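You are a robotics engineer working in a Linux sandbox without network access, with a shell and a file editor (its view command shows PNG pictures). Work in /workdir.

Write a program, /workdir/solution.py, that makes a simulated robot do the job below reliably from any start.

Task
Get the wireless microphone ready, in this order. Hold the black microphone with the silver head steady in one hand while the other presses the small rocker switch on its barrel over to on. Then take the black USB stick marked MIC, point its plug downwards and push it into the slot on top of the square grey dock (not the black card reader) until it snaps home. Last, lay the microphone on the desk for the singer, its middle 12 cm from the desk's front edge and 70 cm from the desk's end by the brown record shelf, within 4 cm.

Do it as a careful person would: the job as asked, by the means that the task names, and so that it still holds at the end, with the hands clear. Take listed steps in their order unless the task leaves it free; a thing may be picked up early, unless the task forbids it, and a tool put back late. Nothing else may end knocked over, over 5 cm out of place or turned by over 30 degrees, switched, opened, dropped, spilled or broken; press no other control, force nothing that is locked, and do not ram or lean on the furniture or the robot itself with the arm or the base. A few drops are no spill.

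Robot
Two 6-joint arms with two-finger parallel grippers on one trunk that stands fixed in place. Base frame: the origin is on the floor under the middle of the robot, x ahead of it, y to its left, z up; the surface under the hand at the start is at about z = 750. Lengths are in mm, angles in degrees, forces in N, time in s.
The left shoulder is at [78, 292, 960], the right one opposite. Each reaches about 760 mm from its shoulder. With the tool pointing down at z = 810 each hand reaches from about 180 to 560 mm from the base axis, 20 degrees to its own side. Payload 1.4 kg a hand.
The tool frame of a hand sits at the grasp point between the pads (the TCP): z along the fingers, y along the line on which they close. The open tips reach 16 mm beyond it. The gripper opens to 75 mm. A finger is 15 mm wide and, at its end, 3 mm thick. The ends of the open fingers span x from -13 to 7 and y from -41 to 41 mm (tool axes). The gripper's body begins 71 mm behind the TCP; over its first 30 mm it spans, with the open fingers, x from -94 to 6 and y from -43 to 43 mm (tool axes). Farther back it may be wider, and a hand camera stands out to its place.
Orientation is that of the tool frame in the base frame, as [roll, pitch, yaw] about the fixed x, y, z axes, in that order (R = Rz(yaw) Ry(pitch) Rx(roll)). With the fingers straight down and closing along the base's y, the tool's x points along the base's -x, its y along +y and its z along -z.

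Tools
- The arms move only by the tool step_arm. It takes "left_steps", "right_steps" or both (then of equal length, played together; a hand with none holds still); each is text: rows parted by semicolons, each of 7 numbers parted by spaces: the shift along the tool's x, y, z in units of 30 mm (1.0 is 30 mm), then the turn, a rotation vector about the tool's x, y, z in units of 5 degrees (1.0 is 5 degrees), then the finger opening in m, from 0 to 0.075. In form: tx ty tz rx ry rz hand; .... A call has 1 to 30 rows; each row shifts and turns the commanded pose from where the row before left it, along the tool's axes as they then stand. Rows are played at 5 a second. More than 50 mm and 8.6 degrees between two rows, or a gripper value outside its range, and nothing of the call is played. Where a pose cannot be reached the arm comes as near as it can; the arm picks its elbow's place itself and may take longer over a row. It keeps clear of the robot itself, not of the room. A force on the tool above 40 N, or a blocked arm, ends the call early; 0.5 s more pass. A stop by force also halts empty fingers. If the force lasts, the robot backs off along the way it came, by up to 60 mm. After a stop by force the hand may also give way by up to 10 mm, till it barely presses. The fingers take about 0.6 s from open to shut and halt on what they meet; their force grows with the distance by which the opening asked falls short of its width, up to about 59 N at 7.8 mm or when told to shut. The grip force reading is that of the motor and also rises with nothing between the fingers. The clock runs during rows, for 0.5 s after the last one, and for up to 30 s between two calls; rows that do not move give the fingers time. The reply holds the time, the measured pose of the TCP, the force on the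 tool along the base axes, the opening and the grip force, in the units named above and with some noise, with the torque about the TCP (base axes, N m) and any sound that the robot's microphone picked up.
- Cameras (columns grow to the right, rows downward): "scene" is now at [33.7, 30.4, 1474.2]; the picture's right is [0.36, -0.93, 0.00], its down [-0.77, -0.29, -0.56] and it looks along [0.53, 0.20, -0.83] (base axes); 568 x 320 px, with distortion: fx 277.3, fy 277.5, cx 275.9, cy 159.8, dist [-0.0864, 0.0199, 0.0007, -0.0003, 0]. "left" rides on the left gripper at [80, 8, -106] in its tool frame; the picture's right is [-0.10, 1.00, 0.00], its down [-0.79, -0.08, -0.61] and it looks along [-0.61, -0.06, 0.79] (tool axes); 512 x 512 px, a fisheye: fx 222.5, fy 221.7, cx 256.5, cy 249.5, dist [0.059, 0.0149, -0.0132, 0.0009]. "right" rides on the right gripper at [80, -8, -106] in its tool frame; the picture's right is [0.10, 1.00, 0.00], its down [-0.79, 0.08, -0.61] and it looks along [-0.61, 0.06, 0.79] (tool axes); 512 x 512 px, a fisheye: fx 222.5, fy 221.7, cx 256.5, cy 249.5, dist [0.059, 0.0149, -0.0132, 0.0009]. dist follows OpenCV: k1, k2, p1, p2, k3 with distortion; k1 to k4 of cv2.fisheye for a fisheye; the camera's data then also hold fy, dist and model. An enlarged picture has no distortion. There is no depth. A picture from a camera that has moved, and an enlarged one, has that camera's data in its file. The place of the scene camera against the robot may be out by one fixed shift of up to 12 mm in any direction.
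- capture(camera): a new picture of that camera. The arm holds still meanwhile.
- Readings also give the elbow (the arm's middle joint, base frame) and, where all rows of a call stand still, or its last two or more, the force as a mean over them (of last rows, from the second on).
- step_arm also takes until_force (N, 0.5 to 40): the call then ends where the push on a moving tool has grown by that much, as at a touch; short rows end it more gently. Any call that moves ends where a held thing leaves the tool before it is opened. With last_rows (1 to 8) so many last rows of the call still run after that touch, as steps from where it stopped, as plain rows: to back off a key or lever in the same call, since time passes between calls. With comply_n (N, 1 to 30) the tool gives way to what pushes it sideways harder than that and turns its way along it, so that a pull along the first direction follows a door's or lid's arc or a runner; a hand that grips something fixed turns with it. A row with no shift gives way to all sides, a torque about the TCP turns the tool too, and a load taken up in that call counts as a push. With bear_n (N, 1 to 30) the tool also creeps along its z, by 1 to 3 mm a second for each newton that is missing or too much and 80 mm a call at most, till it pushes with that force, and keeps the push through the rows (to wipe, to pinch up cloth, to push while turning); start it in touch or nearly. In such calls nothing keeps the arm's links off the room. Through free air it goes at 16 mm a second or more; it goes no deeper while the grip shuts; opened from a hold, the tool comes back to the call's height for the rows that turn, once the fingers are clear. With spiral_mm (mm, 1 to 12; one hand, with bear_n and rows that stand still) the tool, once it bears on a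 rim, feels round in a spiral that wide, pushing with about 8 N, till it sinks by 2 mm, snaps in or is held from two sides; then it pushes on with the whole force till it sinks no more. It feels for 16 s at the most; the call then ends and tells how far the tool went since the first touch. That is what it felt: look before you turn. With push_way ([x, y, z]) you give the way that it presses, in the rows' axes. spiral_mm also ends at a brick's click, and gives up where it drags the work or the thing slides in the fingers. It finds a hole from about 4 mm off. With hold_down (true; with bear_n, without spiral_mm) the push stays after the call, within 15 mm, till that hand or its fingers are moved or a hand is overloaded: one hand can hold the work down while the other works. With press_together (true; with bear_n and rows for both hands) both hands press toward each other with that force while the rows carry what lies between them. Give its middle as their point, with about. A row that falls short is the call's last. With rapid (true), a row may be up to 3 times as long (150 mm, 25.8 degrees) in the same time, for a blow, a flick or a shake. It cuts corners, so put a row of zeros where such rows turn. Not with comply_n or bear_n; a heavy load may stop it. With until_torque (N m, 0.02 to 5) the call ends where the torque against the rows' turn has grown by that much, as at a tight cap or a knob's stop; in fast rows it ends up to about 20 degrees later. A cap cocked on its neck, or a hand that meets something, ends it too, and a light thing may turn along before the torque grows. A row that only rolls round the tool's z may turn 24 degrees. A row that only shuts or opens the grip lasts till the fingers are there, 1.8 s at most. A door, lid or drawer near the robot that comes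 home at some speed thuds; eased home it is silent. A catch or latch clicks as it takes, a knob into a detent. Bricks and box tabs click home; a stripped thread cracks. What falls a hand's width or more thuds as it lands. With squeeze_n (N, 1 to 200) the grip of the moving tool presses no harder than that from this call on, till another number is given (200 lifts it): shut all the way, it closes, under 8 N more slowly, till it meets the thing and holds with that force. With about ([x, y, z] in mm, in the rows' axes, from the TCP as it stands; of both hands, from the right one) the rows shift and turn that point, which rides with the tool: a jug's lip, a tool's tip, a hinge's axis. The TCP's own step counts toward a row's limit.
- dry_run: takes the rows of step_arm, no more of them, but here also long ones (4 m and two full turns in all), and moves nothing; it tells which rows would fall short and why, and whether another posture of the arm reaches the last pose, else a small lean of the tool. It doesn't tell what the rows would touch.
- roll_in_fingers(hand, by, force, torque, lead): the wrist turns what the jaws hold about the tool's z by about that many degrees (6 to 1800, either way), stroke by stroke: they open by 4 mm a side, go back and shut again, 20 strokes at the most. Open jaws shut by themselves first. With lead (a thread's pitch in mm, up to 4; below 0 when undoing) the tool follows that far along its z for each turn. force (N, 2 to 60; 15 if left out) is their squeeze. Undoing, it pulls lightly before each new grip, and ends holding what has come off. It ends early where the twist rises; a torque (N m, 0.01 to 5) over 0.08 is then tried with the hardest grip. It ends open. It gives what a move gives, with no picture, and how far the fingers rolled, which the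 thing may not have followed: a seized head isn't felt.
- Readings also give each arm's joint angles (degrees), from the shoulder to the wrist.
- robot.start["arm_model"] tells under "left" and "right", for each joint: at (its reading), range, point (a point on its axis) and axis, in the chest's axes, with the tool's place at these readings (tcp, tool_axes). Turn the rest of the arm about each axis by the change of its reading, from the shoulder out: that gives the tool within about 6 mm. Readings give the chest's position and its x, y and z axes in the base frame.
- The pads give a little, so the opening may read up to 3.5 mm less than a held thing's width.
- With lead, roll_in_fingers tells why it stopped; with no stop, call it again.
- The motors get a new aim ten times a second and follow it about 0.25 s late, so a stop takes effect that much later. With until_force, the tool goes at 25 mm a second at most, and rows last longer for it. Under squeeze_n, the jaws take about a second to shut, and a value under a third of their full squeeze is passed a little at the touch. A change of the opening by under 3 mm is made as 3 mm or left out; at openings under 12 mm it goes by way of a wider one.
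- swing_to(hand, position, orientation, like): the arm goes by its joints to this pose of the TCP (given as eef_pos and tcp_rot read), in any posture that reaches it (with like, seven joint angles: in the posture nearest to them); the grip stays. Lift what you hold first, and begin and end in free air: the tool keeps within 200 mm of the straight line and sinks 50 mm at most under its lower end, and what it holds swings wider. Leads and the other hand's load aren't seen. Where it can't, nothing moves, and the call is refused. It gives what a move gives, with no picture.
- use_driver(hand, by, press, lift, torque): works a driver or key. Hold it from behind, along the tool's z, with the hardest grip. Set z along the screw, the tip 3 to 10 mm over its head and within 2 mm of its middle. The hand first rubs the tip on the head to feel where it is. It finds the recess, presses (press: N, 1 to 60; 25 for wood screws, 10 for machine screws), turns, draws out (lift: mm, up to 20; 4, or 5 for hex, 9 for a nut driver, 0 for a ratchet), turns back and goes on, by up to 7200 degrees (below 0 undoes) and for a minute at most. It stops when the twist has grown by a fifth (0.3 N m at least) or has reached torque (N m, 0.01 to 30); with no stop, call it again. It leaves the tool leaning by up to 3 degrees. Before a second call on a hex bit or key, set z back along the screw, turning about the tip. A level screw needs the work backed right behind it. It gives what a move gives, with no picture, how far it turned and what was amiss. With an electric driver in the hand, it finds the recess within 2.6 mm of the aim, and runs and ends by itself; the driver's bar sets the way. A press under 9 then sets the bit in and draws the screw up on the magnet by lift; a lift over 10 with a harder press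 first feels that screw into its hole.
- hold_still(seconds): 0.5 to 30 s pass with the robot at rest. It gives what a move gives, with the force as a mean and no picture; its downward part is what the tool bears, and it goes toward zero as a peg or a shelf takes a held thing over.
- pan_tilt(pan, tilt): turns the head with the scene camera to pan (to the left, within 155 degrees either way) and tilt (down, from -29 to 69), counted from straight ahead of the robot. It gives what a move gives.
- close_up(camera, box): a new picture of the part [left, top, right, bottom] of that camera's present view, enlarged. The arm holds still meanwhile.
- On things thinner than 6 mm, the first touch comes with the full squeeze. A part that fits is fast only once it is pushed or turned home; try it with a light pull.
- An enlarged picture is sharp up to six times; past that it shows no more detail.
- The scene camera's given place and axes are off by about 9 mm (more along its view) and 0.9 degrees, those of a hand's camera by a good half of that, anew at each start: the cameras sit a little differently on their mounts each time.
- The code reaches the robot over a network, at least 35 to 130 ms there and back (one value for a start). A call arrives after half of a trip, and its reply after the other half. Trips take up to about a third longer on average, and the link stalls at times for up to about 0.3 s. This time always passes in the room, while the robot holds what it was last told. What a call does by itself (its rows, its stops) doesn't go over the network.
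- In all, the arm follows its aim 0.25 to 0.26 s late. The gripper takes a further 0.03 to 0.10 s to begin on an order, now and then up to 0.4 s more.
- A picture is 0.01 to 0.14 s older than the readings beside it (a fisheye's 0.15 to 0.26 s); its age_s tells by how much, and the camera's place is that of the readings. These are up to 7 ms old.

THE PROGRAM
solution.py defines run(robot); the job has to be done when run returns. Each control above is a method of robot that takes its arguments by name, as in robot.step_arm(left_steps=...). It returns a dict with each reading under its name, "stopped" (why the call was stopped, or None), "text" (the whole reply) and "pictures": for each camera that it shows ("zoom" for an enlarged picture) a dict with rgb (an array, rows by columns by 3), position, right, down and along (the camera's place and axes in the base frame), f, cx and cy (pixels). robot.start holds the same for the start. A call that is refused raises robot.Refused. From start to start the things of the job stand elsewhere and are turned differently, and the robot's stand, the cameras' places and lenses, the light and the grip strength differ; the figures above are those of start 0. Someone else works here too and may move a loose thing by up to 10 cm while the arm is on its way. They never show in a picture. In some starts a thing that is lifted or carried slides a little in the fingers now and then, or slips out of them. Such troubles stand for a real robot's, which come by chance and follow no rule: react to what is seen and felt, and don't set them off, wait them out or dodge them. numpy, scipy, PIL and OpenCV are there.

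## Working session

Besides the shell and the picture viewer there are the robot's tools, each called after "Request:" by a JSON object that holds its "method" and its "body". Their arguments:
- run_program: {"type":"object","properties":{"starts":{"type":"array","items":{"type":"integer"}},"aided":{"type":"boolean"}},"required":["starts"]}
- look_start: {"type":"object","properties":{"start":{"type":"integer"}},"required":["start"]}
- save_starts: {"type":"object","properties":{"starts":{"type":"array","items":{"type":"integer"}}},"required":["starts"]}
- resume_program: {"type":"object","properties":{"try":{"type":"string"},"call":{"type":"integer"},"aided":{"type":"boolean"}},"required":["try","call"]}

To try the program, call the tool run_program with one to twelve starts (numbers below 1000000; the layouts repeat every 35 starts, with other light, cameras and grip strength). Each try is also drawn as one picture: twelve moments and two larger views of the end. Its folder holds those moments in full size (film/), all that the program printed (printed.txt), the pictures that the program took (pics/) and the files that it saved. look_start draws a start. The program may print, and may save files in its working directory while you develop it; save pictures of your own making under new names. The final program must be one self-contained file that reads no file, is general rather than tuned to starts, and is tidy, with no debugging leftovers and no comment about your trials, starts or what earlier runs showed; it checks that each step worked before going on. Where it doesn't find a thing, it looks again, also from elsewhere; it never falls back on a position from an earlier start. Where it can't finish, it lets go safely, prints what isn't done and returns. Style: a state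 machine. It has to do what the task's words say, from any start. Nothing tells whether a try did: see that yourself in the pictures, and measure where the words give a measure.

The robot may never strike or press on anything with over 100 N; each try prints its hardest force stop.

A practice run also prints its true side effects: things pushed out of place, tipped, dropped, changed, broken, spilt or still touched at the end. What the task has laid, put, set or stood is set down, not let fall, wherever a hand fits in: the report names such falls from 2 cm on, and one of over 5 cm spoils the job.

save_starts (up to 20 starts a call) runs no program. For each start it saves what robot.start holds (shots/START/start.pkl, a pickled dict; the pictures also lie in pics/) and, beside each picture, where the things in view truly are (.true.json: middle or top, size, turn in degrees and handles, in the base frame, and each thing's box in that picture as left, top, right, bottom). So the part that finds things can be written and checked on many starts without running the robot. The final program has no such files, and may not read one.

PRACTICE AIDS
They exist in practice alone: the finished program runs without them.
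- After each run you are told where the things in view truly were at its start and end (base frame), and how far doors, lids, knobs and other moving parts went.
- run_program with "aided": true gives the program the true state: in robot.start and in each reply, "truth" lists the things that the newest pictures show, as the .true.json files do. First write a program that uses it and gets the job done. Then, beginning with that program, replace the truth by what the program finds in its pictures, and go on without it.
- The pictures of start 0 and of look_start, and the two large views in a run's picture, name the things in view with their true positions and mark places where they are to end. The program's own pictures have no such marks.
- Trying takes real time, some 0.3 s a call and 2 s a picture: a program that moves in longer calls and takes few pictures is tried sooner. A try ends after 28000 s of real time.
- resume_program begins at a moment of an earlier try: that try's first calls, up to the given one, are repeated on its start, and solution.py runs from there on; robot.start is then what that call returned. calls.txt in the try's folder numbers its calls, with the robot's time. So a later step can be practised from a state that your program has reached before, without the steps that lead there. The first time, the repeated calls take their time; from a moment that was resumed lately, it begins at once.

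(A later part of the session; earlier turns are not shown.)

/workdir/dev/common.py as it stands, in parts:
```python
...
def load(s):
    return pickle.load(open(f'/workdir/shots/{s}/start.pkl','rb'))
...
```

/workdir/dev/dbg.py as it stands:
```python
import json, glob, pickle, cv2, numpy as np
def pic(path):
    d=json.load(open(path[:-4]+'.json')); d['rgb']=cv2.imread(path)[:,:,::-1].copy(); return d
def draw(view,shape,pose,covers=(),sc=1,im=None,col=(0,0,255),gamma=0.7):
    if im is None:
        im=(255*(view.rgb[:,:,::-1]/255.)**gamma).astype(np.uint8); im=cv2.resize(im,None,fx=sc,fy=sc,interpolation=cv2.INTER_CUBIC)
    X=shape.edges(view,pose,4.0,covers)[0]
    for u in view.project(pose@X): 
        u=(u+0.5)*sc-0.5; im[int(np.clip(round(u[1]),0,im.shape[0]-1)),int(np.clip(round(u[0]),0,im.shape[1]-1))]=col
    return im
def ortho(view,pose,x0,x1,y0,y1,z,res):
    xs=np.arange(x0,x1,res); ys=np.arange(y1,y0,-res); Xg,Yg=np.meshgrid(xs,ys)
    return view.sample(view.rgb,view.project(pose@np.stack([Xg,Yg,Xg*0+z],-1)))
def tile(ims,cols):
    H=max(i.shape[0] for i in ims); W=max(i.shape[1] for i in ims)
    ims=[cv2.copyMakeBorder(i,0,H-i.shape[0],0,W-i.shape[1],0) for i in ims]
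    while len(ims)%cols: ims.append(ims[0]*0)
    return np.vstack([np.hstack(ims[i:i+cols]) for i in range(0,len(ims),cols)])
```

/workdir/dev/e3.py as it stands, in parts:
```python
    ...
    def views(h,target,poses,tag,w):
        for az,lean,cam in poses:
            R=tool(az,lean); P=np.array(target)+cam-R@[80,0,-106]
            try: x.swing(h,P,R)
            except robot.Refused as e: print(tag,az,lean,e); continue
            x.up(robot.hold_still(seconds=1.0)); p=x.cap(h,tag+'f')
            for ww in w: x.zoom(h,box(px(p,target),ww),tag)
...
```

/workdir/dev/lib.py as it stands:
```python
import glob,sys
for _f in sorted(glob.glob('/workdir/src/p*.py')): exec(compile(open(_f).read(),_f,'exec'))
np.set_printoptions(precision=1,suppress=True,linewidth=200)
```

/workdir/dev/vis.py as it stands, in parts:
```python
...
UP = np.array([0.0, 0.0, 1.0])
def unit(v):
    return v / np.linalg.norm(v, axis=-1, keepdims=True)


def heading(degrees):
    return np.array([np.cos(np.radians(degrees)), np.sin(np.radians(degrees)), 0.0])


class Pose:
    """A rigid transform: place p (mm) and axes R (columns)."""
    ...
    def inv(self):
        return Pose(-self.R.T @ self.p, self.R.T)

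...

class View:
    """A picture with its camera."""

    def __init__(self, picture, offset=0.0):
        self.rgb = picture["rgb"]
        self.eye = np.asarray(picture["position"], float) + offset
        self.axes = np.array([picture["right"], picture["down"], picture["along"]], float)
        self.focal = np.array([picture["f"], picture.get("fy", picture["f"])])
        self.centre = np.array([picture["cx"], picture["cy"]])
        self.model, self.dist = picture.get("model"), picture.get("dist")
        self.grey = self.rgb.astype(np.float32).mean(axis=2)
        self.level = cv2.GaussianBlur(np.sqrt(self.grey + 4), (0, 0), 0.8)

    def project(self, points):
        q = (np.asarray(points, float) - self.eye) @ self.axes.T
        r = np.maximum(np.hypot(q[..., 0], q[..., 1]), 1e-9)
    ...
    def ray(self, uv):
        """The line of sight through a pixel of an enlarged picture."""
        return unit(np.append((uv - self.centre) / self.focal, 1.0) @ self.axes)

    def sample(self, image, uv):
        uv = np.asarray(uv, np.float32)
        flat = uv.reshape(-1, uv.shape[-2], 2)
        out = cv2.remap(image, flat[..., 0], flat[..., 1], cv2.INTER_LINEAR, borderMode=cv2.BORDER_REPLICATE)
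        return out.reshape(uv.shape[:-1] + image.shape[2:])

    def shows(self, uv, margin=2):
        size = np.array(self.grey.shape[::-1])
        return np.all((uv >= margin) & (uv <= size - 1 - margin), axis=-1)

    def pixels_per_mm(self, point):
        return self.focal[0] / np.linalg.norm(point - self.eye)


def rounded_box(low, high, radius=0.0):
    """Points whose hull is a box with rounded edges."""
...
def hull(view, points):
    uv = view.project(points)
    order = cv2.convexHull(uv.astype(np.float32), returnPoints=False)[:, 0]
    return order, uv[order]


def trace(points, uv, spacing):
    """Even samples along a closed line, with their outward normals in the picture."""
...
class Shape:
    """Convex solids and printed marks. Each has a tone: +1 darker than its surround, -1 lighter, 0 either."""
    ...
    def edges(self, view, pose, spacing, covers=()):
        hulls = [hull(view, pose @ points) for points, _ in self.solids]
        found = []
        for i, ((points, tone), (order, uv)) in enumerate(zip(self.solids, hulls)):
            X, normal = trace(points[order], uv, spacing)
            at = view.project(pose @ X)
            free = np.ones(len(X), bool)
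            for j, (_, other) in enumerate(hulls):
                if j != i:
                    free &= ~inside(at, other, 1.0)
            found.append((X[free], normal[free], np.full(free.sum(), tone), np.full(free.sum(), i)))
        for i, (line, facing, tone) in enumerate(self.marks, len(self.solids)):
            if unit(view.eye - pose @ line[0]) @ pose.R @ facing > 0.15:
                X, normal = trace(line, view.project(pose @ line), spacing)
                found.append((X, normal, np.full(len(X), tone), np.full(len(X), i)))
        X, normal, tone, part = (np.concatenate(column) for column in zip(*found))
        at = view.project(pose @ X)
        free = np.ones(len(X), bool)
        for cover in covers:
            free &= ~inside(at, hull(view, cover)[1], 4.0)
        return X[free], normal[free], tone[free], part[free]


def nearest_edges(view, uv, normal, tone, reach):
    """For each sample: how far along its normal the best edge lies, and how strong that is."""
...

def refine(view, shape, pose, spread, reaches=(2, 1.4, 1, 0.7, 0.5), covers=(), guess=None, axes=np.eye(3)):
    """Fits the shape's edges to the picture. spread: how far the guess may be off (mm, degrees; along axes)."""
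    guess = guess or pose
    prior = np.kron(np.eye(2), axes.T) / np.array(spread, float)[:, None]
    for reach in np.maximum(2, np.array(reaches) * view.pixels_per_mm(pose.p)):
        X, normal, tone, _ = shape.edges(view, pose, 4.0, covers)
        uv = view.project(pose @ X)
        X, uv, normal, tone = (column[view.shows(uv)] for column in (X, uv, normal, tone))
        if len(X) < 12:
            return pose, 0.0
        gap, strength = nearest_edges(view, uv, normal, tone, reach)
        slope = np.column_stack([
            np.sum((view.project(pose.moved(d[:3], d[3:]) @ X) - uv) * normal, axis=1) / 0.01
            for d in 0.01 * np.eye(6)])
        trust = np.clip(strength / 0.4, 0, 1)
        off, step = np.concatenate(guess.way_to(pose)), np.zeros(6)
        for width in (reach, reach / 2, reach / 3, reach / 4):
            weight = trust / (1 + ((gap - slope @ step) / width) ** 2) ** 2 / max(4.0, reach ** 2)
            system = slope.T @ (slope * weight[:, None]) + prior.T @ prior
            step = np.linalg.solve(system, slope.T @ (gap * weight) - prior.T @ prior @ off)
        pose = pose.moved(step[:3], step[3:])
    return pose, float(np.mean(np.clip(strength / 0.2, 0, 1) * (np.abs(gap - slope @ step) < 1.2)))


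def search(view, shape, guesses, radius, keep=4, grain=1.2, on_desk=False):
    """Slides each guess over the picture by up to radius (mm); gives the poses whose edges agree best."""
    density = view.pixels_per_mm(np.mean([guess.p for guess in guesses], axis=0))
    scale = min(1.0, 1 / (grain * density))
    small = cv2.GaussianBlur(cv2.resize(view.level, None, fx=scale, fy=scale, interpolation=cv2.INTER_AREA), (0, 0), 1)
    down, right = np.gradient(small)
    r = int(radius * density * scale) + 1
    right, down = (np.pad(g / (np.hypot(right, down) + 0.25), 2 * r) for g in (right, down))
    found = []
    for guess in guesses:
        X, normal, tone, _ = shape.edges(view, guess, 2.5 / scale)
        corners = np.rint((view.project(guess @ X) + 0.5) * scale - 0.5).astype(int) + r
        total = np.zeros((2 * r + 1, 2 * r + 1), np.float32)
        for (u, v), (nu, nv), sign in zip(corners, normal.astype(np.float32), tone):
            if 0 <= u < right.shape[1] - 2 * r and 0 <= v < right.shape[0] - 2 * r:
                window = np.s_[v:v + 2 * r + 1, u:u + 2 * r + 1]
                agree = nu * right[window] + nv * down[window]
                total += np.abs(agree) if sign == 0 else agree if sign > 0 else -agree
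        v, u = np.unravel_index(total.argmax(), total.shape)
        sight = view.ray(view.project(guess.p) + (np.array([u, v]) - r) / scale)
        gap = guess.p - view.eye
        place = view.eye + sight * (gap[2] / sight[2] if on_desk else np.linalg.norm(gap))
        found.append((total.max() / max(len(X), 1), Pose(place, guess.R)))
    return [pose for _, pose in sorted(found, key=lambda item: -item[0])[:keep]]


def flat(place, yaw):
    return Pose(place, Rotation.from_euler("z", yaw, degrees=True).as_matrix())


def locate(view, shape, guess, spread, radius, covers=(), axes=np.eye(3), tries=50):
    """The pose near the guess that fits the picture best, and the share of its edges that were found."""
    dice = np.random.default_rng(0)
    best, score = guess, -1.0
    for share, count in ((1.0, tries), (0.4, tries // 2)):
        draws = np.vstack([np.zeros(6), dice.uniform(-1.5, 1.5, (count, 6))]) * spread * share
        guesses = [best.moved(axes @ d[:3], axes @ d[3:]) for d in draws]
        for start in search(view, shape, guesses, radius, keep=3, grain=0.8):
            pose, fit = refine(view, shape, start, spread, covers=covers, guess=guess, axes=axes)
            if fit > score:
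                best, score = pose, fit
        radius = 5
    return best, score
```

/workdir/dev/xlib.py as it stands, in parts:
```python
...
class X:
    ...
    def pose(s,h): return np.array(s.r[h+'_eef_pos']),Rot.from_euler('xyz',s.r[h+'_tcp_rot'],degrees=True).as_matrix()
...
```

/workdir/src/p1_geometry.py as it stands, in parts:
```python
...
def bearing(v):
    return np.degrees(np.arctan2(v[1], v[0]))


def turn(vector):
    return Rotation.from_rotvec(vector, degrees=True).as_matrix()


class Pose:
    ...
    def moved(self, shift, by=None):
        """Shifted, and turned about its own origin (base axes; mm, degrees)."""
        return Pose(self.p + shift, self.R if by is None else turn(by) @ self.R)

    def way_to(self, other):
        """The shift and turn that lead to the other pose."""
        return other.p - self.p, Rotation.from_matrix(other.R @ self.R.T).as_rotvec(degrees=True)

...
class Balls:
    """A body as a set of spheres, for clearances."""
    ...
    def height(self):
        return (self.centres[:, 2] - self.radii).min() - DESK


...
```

```bash
cd /workdir/src; python3 - <<'E'
s=open('../dev/vis.py').read()
s=s[s.index('class View:'):]
s=s[:s.index('def flat(')]+s[s.index('def locate('):]
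s=s.replace('''    """A picture with its camera."""

    def __init__(self, picture, offset=0.0):
        self.rgb = picture["rgb"]
        self.eye = np.asarray(picture["position"], float) + offset
        self.axes = np.array([picture["right"], picture["down"], picture["along"]], float)
''','''    """A picture with its camera, whose given place is corrected by a pose."""

    def __init__(self, picture, correction=Pose()):
        self.rgb = picture["rgb"]
        self.eye = correction @ picture["position"]
        self.axes = np.array([picture["right"], picture["down"], picture["along"]], float) @ correction.R.T
''')
s=s.replace('''        """The line of sight through a pixel of an enlarged picture."""
        return unit(np.append((uv - self.centre) / self.focal, 1.0) @ self.axes)
''','''        """The line of sight through a pixel of an enlarged picture."""
        return unit(np.append((uv - self.centre) / self.focal, 1.0) @ self.axes)

    def at_height(self, point, height):
        """Where the line of sight through a point meets that height."""
        return self.eye + (point - self.eye) * (height - self.eye[2]) / (point[2] - self.eye[2])
''')
s=s.replace("return self.focal[0] / np.linalg.norm(point - self.eye)","return self.focal[0] / max((point - self.eye) @ self.axes[2], 30.0)")
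s=s.replace(", grain=1.2, on_desk=False):",", grain=1.2):").replace('''        gap = guess.p - view.eye
        place = view.eye + sight * (gap[2] / sight[2] if on_desk else np.linalg.norm(gap))
''','''        place = view.eye + sight * np.linalg.norm(guess.p - view.eye)
''')
open('p2_vision.py','w').write('\n\n# ---------------------------------------------------------------- fitting shapes to pictures\n\n'+s+'\n' if not s.endswith('\n') else '\n\n# ---------------------------------------------------------------- fitting shapes to pictures\n\n'+s)
E
cat > p3_things.py <<'E'


# ---------------------------------------------------------------- the things

def lathe(*profile):
    """Points of a round body about the x axis, from (x, radius) pairs."""
    return np.array([(x, *r * heading(a)[:2]) for x, r in profile for a in range(0, 360, 10)])


def printed(corners, height, tone):
    return np.array([(x, y, height) for x, y in corners]), UP, tone


def oblong(left, right, low, high):
    return [(left, low), (right, low), (right, high), (left, high)]


def arc(x, half_x, half_y, first, last):
    return [(x + half_x * heading(a)[0], half_y * heading(a)[1]) for a in np.linspace(first, last, 17)]


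# The microphone: x runs to its head, z to its switch.
MIC = Shape([(lathe((-98, 13.5), (-96, 15.2), (3, 17.3)), 1), (lathe((2, 17.3), (43, 21.3)), 1),
             (lathe((43, 22), (50, 25.5), (82, 25.5), (94, 18.5), (98, 10)), 1)])
MIC_BODY = Balls.along(((-84, 0, 0, 16), (40, 0, 0, 21), 10), ((62, 0, 0, 26), (74, 0, 0, 26), 2))
ROCKER = Shape([(rounded_box([-8.2, -4.5, 0.8], [8.2, 4.5, 5.2], 1.0), -1)],
               [printed(arc(-3.7, 1.5, 1.5, 0, 340), 5.2, -1), printed(oblong(2.2, 5.2, -0.25, 0.25), 5.2, -1)])
SWITCH_OFF, SWITCH_ON = (Pose((-22, 0, 15.8), turn(angle * LEFT)) for angle in (-10, 10))

# The stick: x runs to its plug, z out of its label.
LETTER_M = [(5.5, 4.6), (3.7, 4.6), (3.7, -3.1), (1.7, 4.6), (0.2, 4.6), (-1.9, -3.1), (-1.9, 4.6), (-3.6, 4.6),
            (-3.6, -4.6), (-0.9, -4.6), (0.9, 2.1), (2.8, -4.6), (5.5, -4.6)]
LETTER_C = arc(-13, -4.75, 4.85, 32, 328) + arc(-13, -2.6, 3.05, 328, 32)
STICK = Shape([(rounded_box([-27, -9.5, -4.5], [15, 9.5, 4.5], 1.5), 1), (rounded_box([14, -6, -2.25], [27, 6, 2.25]), 1)],
              [printed(letter, 4.6, -1) for letter in (LETTER_M, oblong(-7.25, -5.35, -4.6, 4.6), LETTER_C)])
STICK_BODY = Balls.along(((-20, 0, 0, 10), (20, 0, 0, 10), 5))

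# The dock: its origin is the slot, y runs to its back, away from the words "label to back".
WORDS = [oblong(left, right, -23.1, -19.5) for left, right in ((-19.4, -5.3), (-2.7, 2.8), (5.3, 19.2))]
DOCK = Shape([(rounded_box([-35, -35, -27.5], [35, 35, 0], 5.7), 1)],
             [printed(oblong(-6.4, 6.4, -2.6, 2.6), 0, 1)] + [printed(word, 0, -1) for word in WORDS])
DOCK_BODY = Balls.along(*[((-23, y, -13, 14), (23, y, -13, 14), 4) for y in (-23, -8, 8, 23)])


def mic_lying(place, yaw, roll=0.0):
    return flat((place[0], place[1], DESK + 21.5), yaw) @ Pose(R=turn(-4 * LEFT) @ turn(roll * AHEAD))


def stick_lying(place, yaw, roll=0):
    return flat((place[0], place[1], DESK + (9.5 if roll % 180 else 4.5)), yaw) @ Pose(R=turn(roll * AHEAD))


def roll_of(pose):
    return np.degrees(np.arctan2(pose.R[2, 1], pose.R[2, 2]))


def patch(view, pose, left, right, low, high, height):
    """The colours on an oblong of a thing."""
    x, y = np.meshgrid(np.linspace(left, right, 24), np.linspace(low, high, 8))
    points = np.stack([x, y, np.full_like(x, height)], axis=-1)
    return view.sample(view.rgb, view.project(pose @ points)).reshape(-1, 3).astype(float)


# ---------------------------------------------------------------- the desk, from the head's camera

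def disc(mm, cell):
    return cv2.getStructuringElement(cv2.MORPH_ELLIPSE, (int(mm / cell) | 1,) * 2)


class Desk:
    """The desk's top as seen from above: its corner by the shelf, and what is dark on it."""

    CELL = 3.0

    def __init__(self, view):
        x, y = np.meshgrid(np.arange(100, 1300, self.CELL), np.arange(-700, 800, self.CELL), indexing="ij")
        self.grid = np.stack([x, y, np.full_like(x, DESK)], axis=-1)
        uv = view.project(self.grid)
        shown = view.shows(uv)
        self.corner = self.find_corner(np.log(view.sample(view.grey, uv) + 25), shown)
        light = view.sample(view.rgb, uv).max(axis=2).astype(np.float32)
        bare = cv2.blur(cv2.morphologyEx(light, cv2.MORPH_CLOSE, np.ones((41, 41))), (9, 9))
        self.on_top = shown & (self.margin(self.grid) > 4)
        self.darkness = np.clip(1 - light / np.maximum(bare, 1), 0, 1) * self.on_top
        self.black = (light < 0.33 * np.percentile(light[self.on_top], 70)) & self.on_top

    def find_corner(self, level, shown):
        """The corner's frame: x runs along the front edge away from the shelf's end, y into the desk."""
        slope = np.stack(np.gradient(cv2.GaussianBlur(level, (0, 0), 1.2)), axis=-1)
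        strong = shown & (np.hypot(slope[..., 0], slope[..., 1]) > 0.02)
        places, slope = self.grid[strong][:, :2], slope[strong]

        def brightest_step(angles, chosen):
            lines = []
            for angle in angles:
                normal = heading(angle)[:2]
                rise = slope[chosen] @ normal
                rise = np.clip(rise, 0, 0.2) * (rise > 0.95 * np.hypot(*slope[chosen].T))
                votes = np.convolve(np.bincount((places[chosen] @ normal + 2000).astype(int), rise, 4000), np.hanning(11), "same")
                lines.append((votes.max(), angle, votes.argmax() - 1999.5))
            return max(lines)[1:]

        inward, front = brightest_step(np.arange(-80, 10, 0.5), np.hypot(*places.T) < 1000)
        depth = places @ heading(inward)[:2] - front
        along, end = brightest_step(np.arange(-3, 3.1, 0.5) + inward - 90, (depth > 10) & (depth < 350))
        corner = np.linalg.solve([heading(inward)[:2], heading(along)[:2]], [front, end])
        return flat((*corner, DESK), inward - 90)

    def margin(self, points):
        """How far points lie inside the front edge and the end."""
        return (self.corner.inv() @ points)[..., :2].min(axis=-1)

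    def spots(self, length, width, count):
        """The places within reach where an oblong of that size is darkest against its surround."""
        u, v = np.mgrid[-42:43, -42:43] * self.CELL
        merit = np.zeros_like(self.darkness)
        for c, s, _ in map(heading, range(0, 180, 12)):
            beyond = np.maximum(np.abs(u * c + v * s) - length / 2, np.abs(v * c - u * s) - width / 2)
            body, ring = beyond < 0, (beyond > 4) & (beyond < 16)
            merit = np.maximum(merit, cv2.filter2D(self.darkness, -1, body / body.sum() - ring / ring.sum()))
        merit *= self.on_top & (self.grid[..., 0] < 800) & (np.abs(self.grid[..., 1]) < 470)
        for _ in range(count):
            place = self.grid.reshape(-1, 3)[merit.argmax()]
            yield place
            merit[np.linalg.norm(self.grid - place, axis=-1) < length * 0.6] = 0

    def clutter(self, known):
        """Black things other than the known ones, as balls; wide ones count as taller."""
        found = Balls(np.zeros((0, 3)), np.zeros(0))
        for width, radius, stride in ((24, 13, 4), (130, 38, 10)):
            core = cv2.erode(cv2.morphologyEx(self.black.astype(np.uint8), cv2.MORPH_OPEN, disc(width, self.CELL)),
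                             disc(1.5 * radius, self.CELL))
            centres = self.grid[::stride, ::stride][core[::stride, ::stride] > 0] + radius * UP
            centres = centres[(cdist(centres, known.centres) - known.radii).min(axis=1) > 16]
            found += Balls(centres, np.full(len(centres), radius))
        return found
E
cd ../dev; cat > t2.py <<'E'
from lib import *
import pickle, time, common
from dbg import tile
ims=[]
for s in range(1,13):
    T,R=pickle.load(open(f'../runs/005_start{s}/log.pkl','rb'))
    v=View(R[0]['pictures']['scene']); t=time.time(); d=Desk(v)
    m=np.array(T['wireless microphone']['centre']); st=m+[-112,-116,-18]; dk=np.array(T['usb dock']['centre'])
    goal=d.corner@[700,120,0]
    def rank(sp,p): 
        e=[np.linalg.norm((q-p)[:2]) for q in sp]; return int(np.argmin(e)),round(min(e))
    r=[rank(list(d.spots(*a)),p) for a,p in (((180,34,4),m),((50,18,8),st),((72,72,6),dk))]
    print(s,'goal err',(goal-m-[-157,-183,0])[:2],round(bearing(d.corner.R[:,1]),1),r,round(time.time()-t,1))
    cl=d.clutter(MIC_BODY.at(mic_lying(m,-70)))
    im=cv2.cvtColor((255*(1-d.darkness)).astype(np.uint8),cv2.COLOR_GRAY2BGR)
    for c,rr in zip(cl.centres,cl.radii): cv2.circle(im,(int((c[1]+700)/3),int((c[0]-100)/3)),int(rr/3),(0,0,255),1)
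    ims.append(im[::-1,::-1][100:])
cv2.imwrite('v.png',tile(ims[:4]+ims[9:11],3))
E
python3 t2.py
```

```text
1 goal err [-2.6  3. ] -44.5 [(0, 22), (0, 8), (1, 8)] 4.3
2 goal err [22.  12.2] -45.0 [(0, 30), (0, 11), (2, 52)] 3.2
3 goal err [20.4 24. ] -45.0 [(0, 38), (0, 14), (1, 20)] 3.3
4 goal err [26.8 22.3] -45.0 [(0, 42), (0, 13), (3, 29)] 3.7
5 goal err [ 7.5 -2.7] -45.5 [(0, 24), (0, 6), (1, 21)] 3.6
6 goal err [20.4  3.6] -44.0 [(1, 36), (0, 17), (1, 30)] 4.5
7 goal err [33.7 30.2] -45.0 [(0, 47), (0, 21), (1, 30)] 4.5
8 goal err [25. 18.] -45.0 [(0, 33), (0, 12), (3, 48)] 4.4
9 goal err [-7.1 -5.4] -43.5 [(0, 24), (0, 11), (1, 5)] 4.4
10 goal err [-2.8 -7.6] -45.0 [(0, 13), (0, 10), (1, 15)] 4.3
11 goal err [35.3 11.8] -45.0 [(1, 42), (0, 25), (5, 109)] 3.8
12 goal err [ -7.2 -17.2] -44.5 [(1, 12), (0, 2), (1, 6)] 3.7
```

View /workdir/dev/v.png

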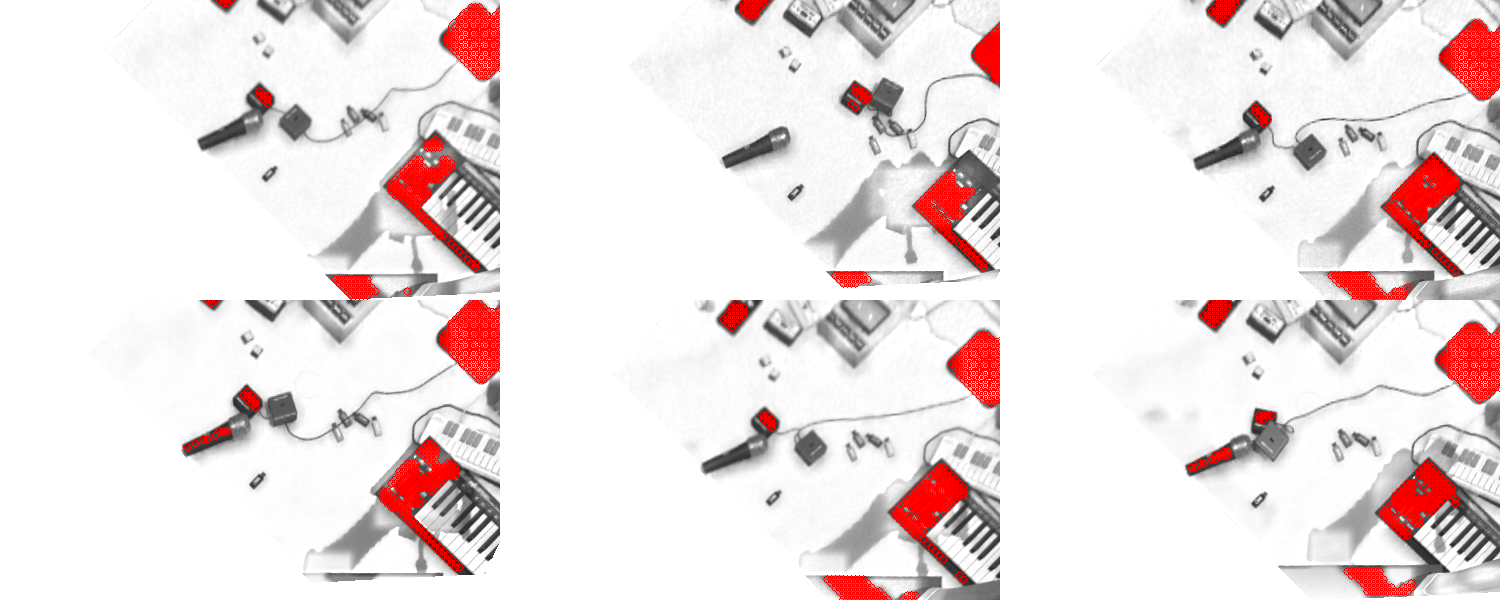

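```bash
cd /workdir/src; python3 - <<'E'
s=open('p2_vision.py').read()
s=s[:s.index('def refine(')]+'''def refine(view, shape, pose, guess, spread, covers=(), reaches=(2, 1.4, 1, 0.7, 0.5)):
    """Fits the shape's edges to the picture. spread: how far the guess may be off along and about its axes."""
    prior = np.kron(np.eye(2), guess.R.T) / np.array(spread, float)[:, None]
'''+s[s.index('    for reach in np.maximum(2'):s.index('def locate(')]+'''def locate(view, shape, guess, spread, radius, covers=(), tries=50):
    """The pose near the guess that fits the picture best, and the share of its edges that were found."""
    dice = np.random.default_rng(0)
    best, score = guess, -1.0
    for share, count in ((1.0, tries), (0.4, tries // 2)):
        draws = np.vstack([np.zeros(6), dice.uniform(-1.5, 1.5, (count, 6))]) * spread * share
        guesses = [best.moved(guess.R @ d[:3], guess.R @ d[3:]) for d in draws]
        for start in search(view, shape, guesses, radius, keep=3, grain=0.8):
            pose, fit = refine(view, shape, start, guess, spread, covers)
            if fit > score:
                best, score = pose, fit
        radius = min(radius, 5)
    return best, score


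def recognise(view, shape, guesses, spread, radius):
    """The same from many guesses at a thing on the desk, whose height is known."""
    starts = search(view, shape, guesses, radius, keep=3)
    fits = [locate(view, shape, Pose(view.at_height(start.p, guesses[0].p[2]), start.R), spread, 4, tries=16)
            for start in starts]
    return max(fits, key=lambda fit: fit[1])
'''
open('p2_vision.py','w').write(s)
s=open('p3_things.py').read()
a=s.index('    def spots('); b=s.index('    def clutter(')
s=s[:a]+'''    def spots(self, length, width, count, grey=False):
        """The places within reach that look most like a black or grey oblong of that size."""
        near = np.s_[:250, 60:410]
        grid, likeness = self.grid[near], self.darkness[near]
        if grey:
            likeness = np.clip(likeness / 0.4, 0, 1) * np.clip((0.8 - likeness) / 0.1, 0, 1)
        u, v = np.mgrid[-36:37, -36:37] * self.CELL
        merit = np.zeros_like(likeness)
        for c, s, _ in map(heading, range(0, 180, 12)):
            beyond = np.maximum(np.abs(u * c + v * s) - length / 2, np.abs(v * c - u * s) - width / 2)
            body, ring = beyond < 0, (beyond > 4) & (beyond < 16)
            merit = np.maximum(merit, cv2.filter2D(likeness, -1, np.float32(body / body.sum() - ring / ring.sum())))
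        merit *= self.on_top[near]
        for _ in range(count):
            place = grid.reshape(-1, 3)[merit.argmax()]
            yield place
            merit[np.linalg.norm(grid - place, axis=-1) < length * 0.6] = 0

'''+s[b:]
s=s.replace('''

# ---------------------------------------------------------------- the desk,''','''

def find_switch(view, mic, rolls, covers=()):
    """The microphone's pose rolled to where its switch is seen, the switch's pose, and how well that fits."""
    guesses = [mic @ Pose(R=turn(roll * AHEAD)) @ SWITCH_OFF for roll in rolls]
    guesses = [guess for guess in guesses if guess.R[:, 2] @ unit(view.eye - guess.p) > -0.1] or guesses
    fits = [refine(view, ROCKER, start, start, (2, 1, 1, 4, 12, 2), covers) for start in search(view, ROCKER, guesses, 4, grain=0.4)]
    switch, score = max(fits, key=lambda fit: fit[1])
    _, y, z = mic.inv() @ switch.p
    return mic @ Pose(R=turn(np.degrees(np.arctan2(-y, z)) * AHEAD)), switch, score


def find_mic(view, place):
    guesses = [mic_lying(view.at_height(place, DESK + 21.5), yaw) for yaw in range(0, 360, 8)]
    mic, score = recognise(view, MIC, guesses, (20, 20, 6, 0.1, 1.5, 4), 70)
    mic = Pose(view.at_height(mic.p, DESK + 21.5), mic.R)
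    return find_switch(view, mic, range(-180, 180, 8))[0], score


def find_stick(view, place):
    """Only a black stick counts, and only one with the right label unless that faces away."""
    best, score = None, 0.0
    for roll in (0, 180, 90, -90):
        guesses = [stick_lying(place, yaw, roll) for yaw in range(0, 360, 10)]
        stick, fit = recognise(view, STICK, guesses, (20, 20, 6, 1, 1, 5), 18) if abs(roll) != 90 else \\
            recognise(view, STICK, guesses, (20, 6, 20, 1, 5, 1), 18)
        top = patch(view, flat(stick.p, bearing(stick.R[:, 0])), -24, 12, -3, 3, guesses[0].p[2] - DESK).max(axis=1)
        lettered = np.ptp(np.percentile(top, [15, 85])) > 0.2 * np.median(view.grey)
        if np.percentile(top, 15) < 0.42 * np.median(view.grey) and lettered == (roll == 0) and fit > score:
            best, score = stick_lying(view.at_height(stick.p, guesses[0].p[2]), bearing(stick.R[:, 0]), roll), fit
        if score > 0.75:
            break
    return best, score


def find_dock(view, place):
    """Only a box with words beside its slot counts, and not a black one."""
    guesses = [flat(view.at_height(place, DESK + 18) + 11 * UP, yaw) for yaw in range(0, 360, 10)]
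    dock, score = recognise(view, DOCK, guesses, (20, 20, 5, 8, 8, 5), 35)
    turned = [dock @ flat((0, 0, 0), yaw) for yaw in (0, 90, 180, 270)]
    dock = max(turned, key=lambda pose: np.ptp(np.percentile(patch(view, pose, -18, 18, -24, -19, 0).sum(axis=1), [20, 90])))
    dock, score = locate(view, DOCK, dock, (20, 20, 5, 8, 8, 5), 4)
    black = np.median(patch(view, dock, -20, 20, 6, 26, 0)) < 0.25 * np.percentile(view.grey, 70)
    height = DESK + 27.5 * dock.R[2, 2] + 33 * np.abs(dock.R[2, :2]).sum()
    return Pose(view.at_height(dock.p, height), dock.R), 0.0 if black else score


# ---------------------------------------------------------------- the desk,''')
open('p3_things.py','w').write(s)
E
cd ../dev; cat > t2.py <<'E'
from lib import *
import pickle, time, common
from dbg import tile,draw
ims=[]
for s in range(1,13):
    T,R=pickle.load(open(f'../runs/005_start{s}/log.pkl','rb'))
    v=View(R[0]['pictures']['scene']); t=time.time(); d=Desk(v)
    m=np.array(T['wireless microphone']['centre']); st=m+[-112,-116,-18]; dk=np.array(T['usb dock']['centre'])
    def rank(sp,p): 
        e=[np.linalg.norm((q-p)[:2]) for q in sp]; return int(np.argmin(e)),round(min(e)),sp[np.argmin(e)]
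    r=[rank(list(d.spots(*a)),p) for a,p in (((180,34,4),m),((50,18,8),st),((66,66,6,True),dk))]
    t1=time.time()-t; t=time.time()
    vm,vd,vs=[View(R[k]['pictures']['zoom']) for k in (1,2,3)]
    M,sm=find_mic(vm,r[0][2]); S,ss=find_stick(vs,r[1][2]); D,sd=find_dock(vd,r[2][2]); _,W,sw=find_switch(vm,M,[0])
    print(s,[q[:2] for q in r],'mic',M.p-m,round(bearing(M.R[:,0])),round(roll_of(M)),'%.2f %.2f'%(sm,sw),'stick',S.p-st,round(bearing(S.R[:,0])),round(roll_of(S)),'%.2f'%ss,'dock',D.p-dk,round(bearing(D.R[:,0])),round(np.degrees(np.arccos(D.R[2,2]))),T['usb dock']['yaw'],T['usb dock'].get('tilt'),'%.2f %.2f'%(sd,np.median(patch(vd,D,-20,20,6,26,0))/np.percentile(vd.grey,70)),'t %.1f %.1f'%(t1,time.time()-t))
    if s in (1,2,7,11): ims+=[draw(vm,ROCKER,W,im=draw(vm,MIC,locate(vm,MIC,M,(20,20,6,.1,1.5,4),4)[0])),draw(vd,DOCK,D)[:,100:470]]
cv2.imwrite('v.png',tile([np.hstack(ims[i:i+2]) for i in range(0,8,2)],2))
E
python3 t2.py
```

```text
1 [(0, 22), (0, 8), (2, 17)] mic [-5.3 -1.5 -0.5] -69 -20 0.71 0.49 stick [-7.1  2.2  0.5] -45 0 0.95 dock [-5.3  1.5 13.9] 134 1 133.0 0 0.95 0.41 t 2.3 2.2
2 [(0, 30), (0, 11), (0, 56)] mic [14.5 -4.9 -0.5] -69 -13 0.84 0.42 stick [ 8.4 -5.1  0.5] -45 0 0.92 dock [ 20.8 -15.2  13.3] 59 2 60.0 3 0.80 0.40 t 2.0 2.2
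3 [(0, 38), (0, 14), (3, 25)] mic [ 9.   7.9 -0.5] -69 -12 0.77 0.52 stick [4.6 9.9 0.5] -45 0 0.94 dock [ 7.3  7.7 14. ] -49 1 -49.0 0 0.95 0.39 t 1.9 2.2
4 [(0, 42), (0, 13), (4, 14)] mic [15.5  5.5 -0.5] -69 -12 0.82 0.45 stick [8.9 2.5 0.5] -45 0 0.86 dock [22.5 -2.4 12.1] 107 3 106.0 5 0.70 0.40 t 1.8 2.1
5 [(0, 24), (0, 6), (3, 34)] mic [  8.7 -11.9  -0.5] -70 -52 0.73 0.31 stick [ 2.5 -4.5  0.5] -46 0 0.94 dock [ 3.4 -9.6 13.7] 177 4 178.0 4 0.90 0.42 t 1.9 2.3
6 [(0, 36), (0, 17), (2, 22)] mic [15.   1.3 -0.5] -68 -6 0.73 0.40 stick [14.2  3.2  0.5] -44 0 0.92 dock [17.8  4.  13.8] -131 1 -132.0 0 0.91 0.40 t 1.9 2.1
7 [(0, 47), (0, 21), (5, 6)] mic [19.2 11.5 -0.5] -70 -9 0.79 0.67 stick [12.5 11.9  0.5] -46 0 0.90 dock [16.7  7.7 15. ] -157 2 -157.0 0 0.91 0.40 t 1.9 2.2
8 [(0, 33), (0, 12), (4, 52)] mic [16.5 -5.8 -0.5] -69 -21 0.74 0.76 stick [11.  -5.5  0.5] -44 0 0.89 dock [14.2 -6.3 15.6] 176 9 176.0 6 0.86 0.42 t 2.1 3.8
9 [(0, 24), (0, 11), (1, 20)] mic [-11.7  -2.   -0.5] -68 -12 0.77 0.69 stick [-11.1  -1.8   0.5] -44 0 0.94 dock [-8.1  1.2 12.5] 166 3 165.0 4 0.92 0.43 t 2.2 2.9
10 [(0, 13), (0, 10), (3, 25)] mic [ -3.9 -14.6  -0.5] -69 -16 0.73 0.48 stick [ -7.9 -10.3   0.5] -46 0 0.95 dock [ -7.4 -13.1  14.2] -50 1 -49.0 0 0.94 0.41 t 2.6 4.0
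11 [(0, 42), (1, 25), (4, 94)] mic [26.  -2.6 -0.5] -68 -12 0.81 0.41 stick [21.3 -3.3  0.5] -45 0 0.86 dock [ 9.7 90.9  2.6] 29 7 -130.0 21 0.33 0.36 t 3.2 4.1
12 [(1, 12), (0, 2), (5, 10)] mic [-7.  -1.4 -0.5] -69 -63 0.71 0.72 stick [-1.7 -0.1  0.5] -45 0 0.87 dock [-6.1  3.6 14.5] -39 2 -39.0 0 0.78 0.41 t 3.2 2.5
```

View /workdir/dev/v.png

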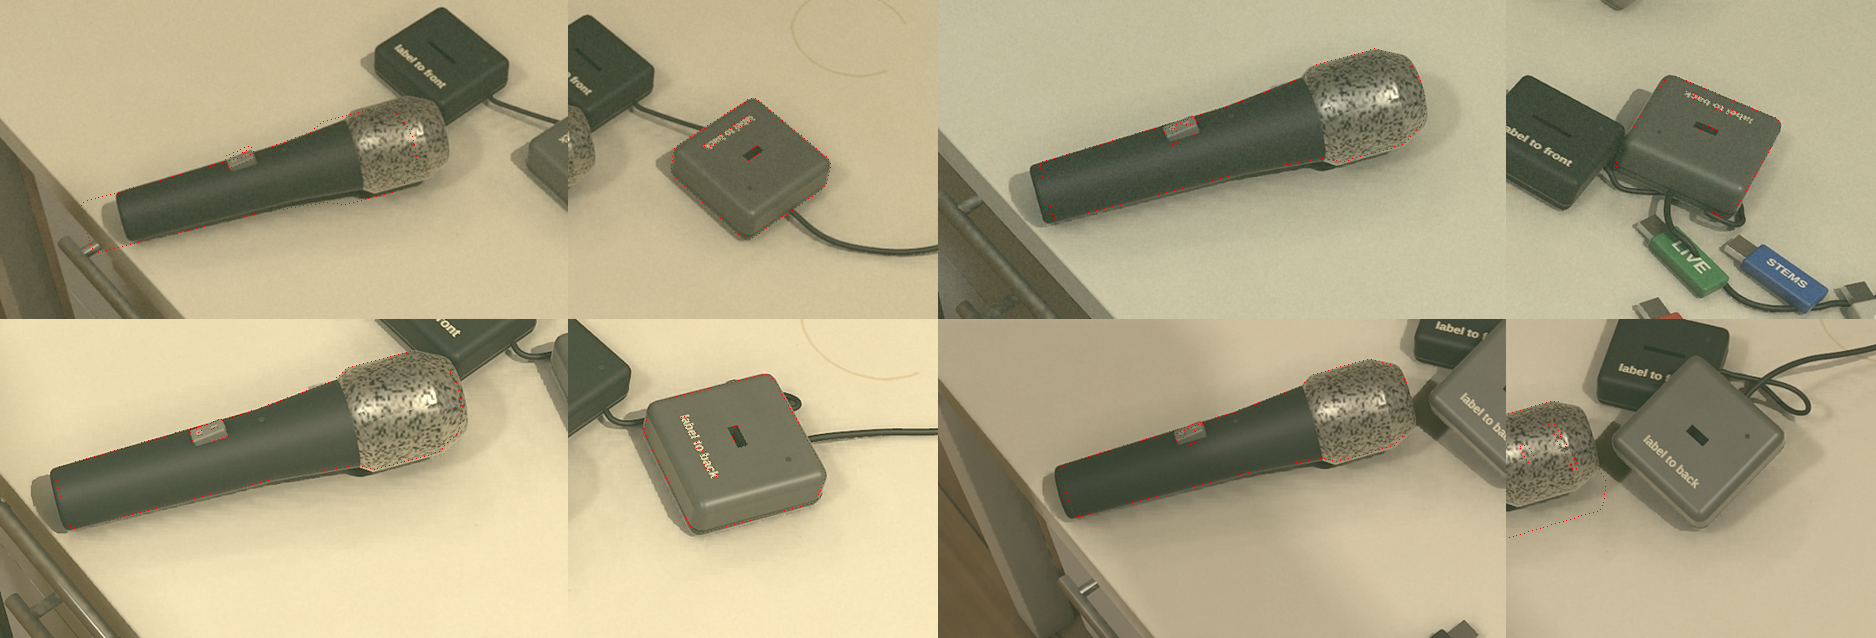

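```bash
cd /workdir/src; python3 - <<'E'
s=open('p2_vision.py').read()
old=s[s.index("        for i, (line, facing, tone) in enumerate(self.marks"):s.index("        X, normal, tone, part = (np.concatenate")]
s=s.replace(old,'''        for i, (line, outward, tone) in enumerate(self.marks, len(self.solids)):
            X, normal = trace(line, view.project(pose @ line), spacing)
            free = np.sum(unit(pose.inv() @ view.eye - X) * outward(X), axis=1) > 0.15
            found.append((X[free], normal[free], np.full(free.sum(), tone), np.full(free.sum(), i)))
''')
open('p2_vision.py','w').write(s)
s=open('p3_things.py').read()
s=s.replace("for x, y in corners]), UP, tone","for x, y in corners]), lambda points: UP, tone")
s=s.replace("(98, 10)), 1)])","(98, 10)), 1)],\n            [(lathe((43, 21.5)), lambda points: unit(points * [0, 1, 1]), 0)])")
s=s.replace("likeness = np.clip(likeness / 0.4, 0, 1) * np.clip((0.8 - likeness) / 0.1, 0, 1)","likeness = np.exp(-((likeness - 0.6) / 0.13) ** 2)")
s=s.replace("body / body.sum() - ring / ring.sum()","body / body.sum() - 0.7 * ring / ring.sum()")
open('p3_things.py','w').write(s)
E
cd ../dev; cat > calib.py <<'E'
from lib import *
def outline(view,shape,pose):
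    return [hull(view,pose@p)[1] for p,_ in shape.solids]+[view.project(pose@l) for l,_,_ in shape.marks]
def sdist(e,poly):
    a=poly; b=np.roll(poly,-1,0); d=b-a; L=(d*d).sum(1)+1e-12
    t=np.clip(((e[:,None]-a)*d).sum(2)/L,0,1); q=e[:,None]-(a+t[...,None]*d); dist=np.hypot(q[...,0],q[...,1]); k=dist.argmin(1); r=np.arange(len(e))
    return dist[r,k]*np.sign(q[r,k,0]*d[k,1]-q[r,k,1]*d[k,0])*np.sign(np.sum(a[:,0]*b[:,1]-b[:,0]*a[:,1]))
def calibrate(make,par,sig,views,poses,spreads,reach=(5,4,3,2.5),covers=None):
    par0=np.array(par,float); par=par0.copy(); g0=list(poses); poses=list(poses)
    for it in range(len(reach)):
        sh=make(par); data=[]
        for i,v in enumerate(views):
            cv=covers[i] if covers else ()
            poses[i],sc=refine(v,sh,poses[i],g0[i],spreads[i],cv,reaches=(reach[it]/v.pixels_per_mm(poses[i].p),)*2)
            X,n,tone,part=sh.edges(v,poses[i],3.0,cv); uv=v.project(poses[i]@X); gap,st=nearest_edges(v,uv,n,tone,reach[it]); ok=(st>0.12)&v.shows(uv)
            data.append(((uv+gap[:,None]*n)[ok],part[ok]))
        def res_view(i,sh,d):
            pose=poses[i].moved(d[:3],d[3:]); o=outline(views[i],sh,pose); e,part=data[i]; r=np.zeros(len(e))
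            for k in np.unique(part): r[part==k]=sdist(e[part==k],o[k])
            return np.concatenate([r,np.concatenate([g0[i].R.T@w for w in g0[i].way_to(pose)])/spreads[i]])
        m=len(par); N=len(views)
        for gn in range(3):
            sh=make(par); shs=[make(par+0.02*np.eye(m)[j]) for j in range(m)]
            H=np.zeros((m+6*N,m+6*N)); b=np.zeros(m+6*N); rr=[]
            for i in range(N):
                r=res_view(i,sh,np.zeros(6)); J=np.column_stack([(res_view(i,s,np.zeros(6))-r)/0.02 for s in shs]+[(res_view(i,sh,0.02*d)-r)/0.02 for d in np.eye(6)])
                w=1/(1+(r/(reach[it]/3))**2)**2; w[np.abs(J).max(1)>200]=0; w[-6:]=1; idx=np.r_[0:m,m+6*i:m+6*i+6]
                H[np.ix_(idx,idx)]+=J.T@(J*w[:,None]); b[idx]-=J.T@(r*w); rr.append(np.median(np.abs(r)))
            H[:m,:m]+=np.diag(1/np.array(sig)**2); b[:m]-=(par-par0)/np.array(sig)**2
            d=np.linalg.solve(H,b); par=par+d[:m]
            poses=[p.moved(d[m+6*i:m+6*i+3],d[m+6*i+3:m+6*i+6]) for i,p in enumerate(poses)]
        print(it,np.round(par,2).tolist(),np.round(np.mean(rr),3))
    return par,poses
E
cat > t3.py <<'E'
from calib import *
import pickle
from dbg import *
def make(p):
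    xt,r0,x1,r1,x2,r2,r3,x4,r4,x5,x6,r6,x7,r7=p
    return Shape([(lathe((xt,r0-1),(xt+1,r0),(x1,r1)),1),(lathe((x1-1,r1),(x2,r2)),1),(lathe((x2,r3),(x4,r4),(x5,r4),(x6,r6),(x7,r7)),1)],[(lathe((x2,r2)),lambda points: unit(points*[0,1,1]),0)])
P=[-100,15.2,3,17.3,43,21.3,22,50,25.5,82,94,18.5,98,10]
V=[];Q=[]
for s in range(1,13):
    T,R=pickle.load(open(f'../runs/005_start{s}/log.pkl','rb')); v=View(R[1]['pictures']['zoom']); m=np.array(T['wireless microphone']['centre'])
    M,sc=recognise(v,make(P),[mic_lying(m,y) for y in range(-80,-60,4)],(20,20,6,.1,1.5,4),40); V.append(v); Q.append(Pose(v.at_height(M.p,771.5),M.R))
    d=Desk(View(R[0]['pictures']['scene'])); dk=np.array(T['usb dock']['centre']); e=[np.linalg.norm((q-dk)[:2]) for q in d.spots(66,66,4,True)]; print((int(np.argmin(e)),round(min(e))),end=' ')
print()
par,Q2=calibrate(make,P,[3,1,6,1,3,1,1,3,1,4,3,3,3,4],V,Q,[np.array((20,20,6,.1,1.5,4))]*12,reach=(8,6,4,3,2.5))
print([round(q.p[2]-771.5,1) for q in Q2],[round(np.degrees(np.arcsin(q.R[2,0])),1) for q in Q2])
cv2.imwrite('v.png',tile([draw(V[i],make(par),Q2[i],sc=1.6)[80:420,40:800] for i in (0,1,6,10)],2))
E
python3 t3.py
```

```text
(0, 11) (0, 52) (0, 22) (0, 44) (0, 22) (0, 30) (0, 36) (3, 4) (0, 8) (0, 18) (0, 76) (0, 6) 
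0 [-99.3, 15.17, 3.26, 18.26, 44.46, 22.02, 21.97, 49.34, 26.03, 79.29, 96.17, 18.26, 99.57, 8.47] 0.825
1 [-99.35, 15.14, 4.74, 18.65, 43.92, 22.65, 22.44, 49.17, 26.46, 78.21, 96.67, 17.62, 99.23, 10.46] 0.572
2 [-98.93, 15.33, 4.94, 18.63, 44.14, 22.75, 22.55, 49.49, 26.45, 78.31, 97.53, 17.24, 99.65, 10.15] 0.444
3 [-99.04, 15.66, 3.46, 18.52, 43.86, 22.73, 22.67, 49.51, 26.48, 77.79, 97.43, 17.16, 99.28, 10.76] 0.348
4 [-99.09, 15.74, 3.15, 18.51, 43.79, 22.69, 22.76, 49.56, 26.51, 77.82, 97.5, 17.05, 99.18, 10.94] 0.327
[np.float64(2.4), np.float64(10.7), np.float64(2.9), np.float64(-16.6), np.float64(-0.5), np.float64(-7.1), np.float64(9.0), np.float64(11.5), np.float64(-3.7), np.float64(-2.9), np.float64(5.3), np.float64(-9.6)] [np.float64(3.8), np.float64(3.5), np.float64(4.6), np.float64(4.5), np.float64(5.0), np.float64(5.3), np.float64(3.2), np.float64(3.1), np.float64(5.3), np.float64(4.7), np.float64(3.1), np.float64(2.4)]
```

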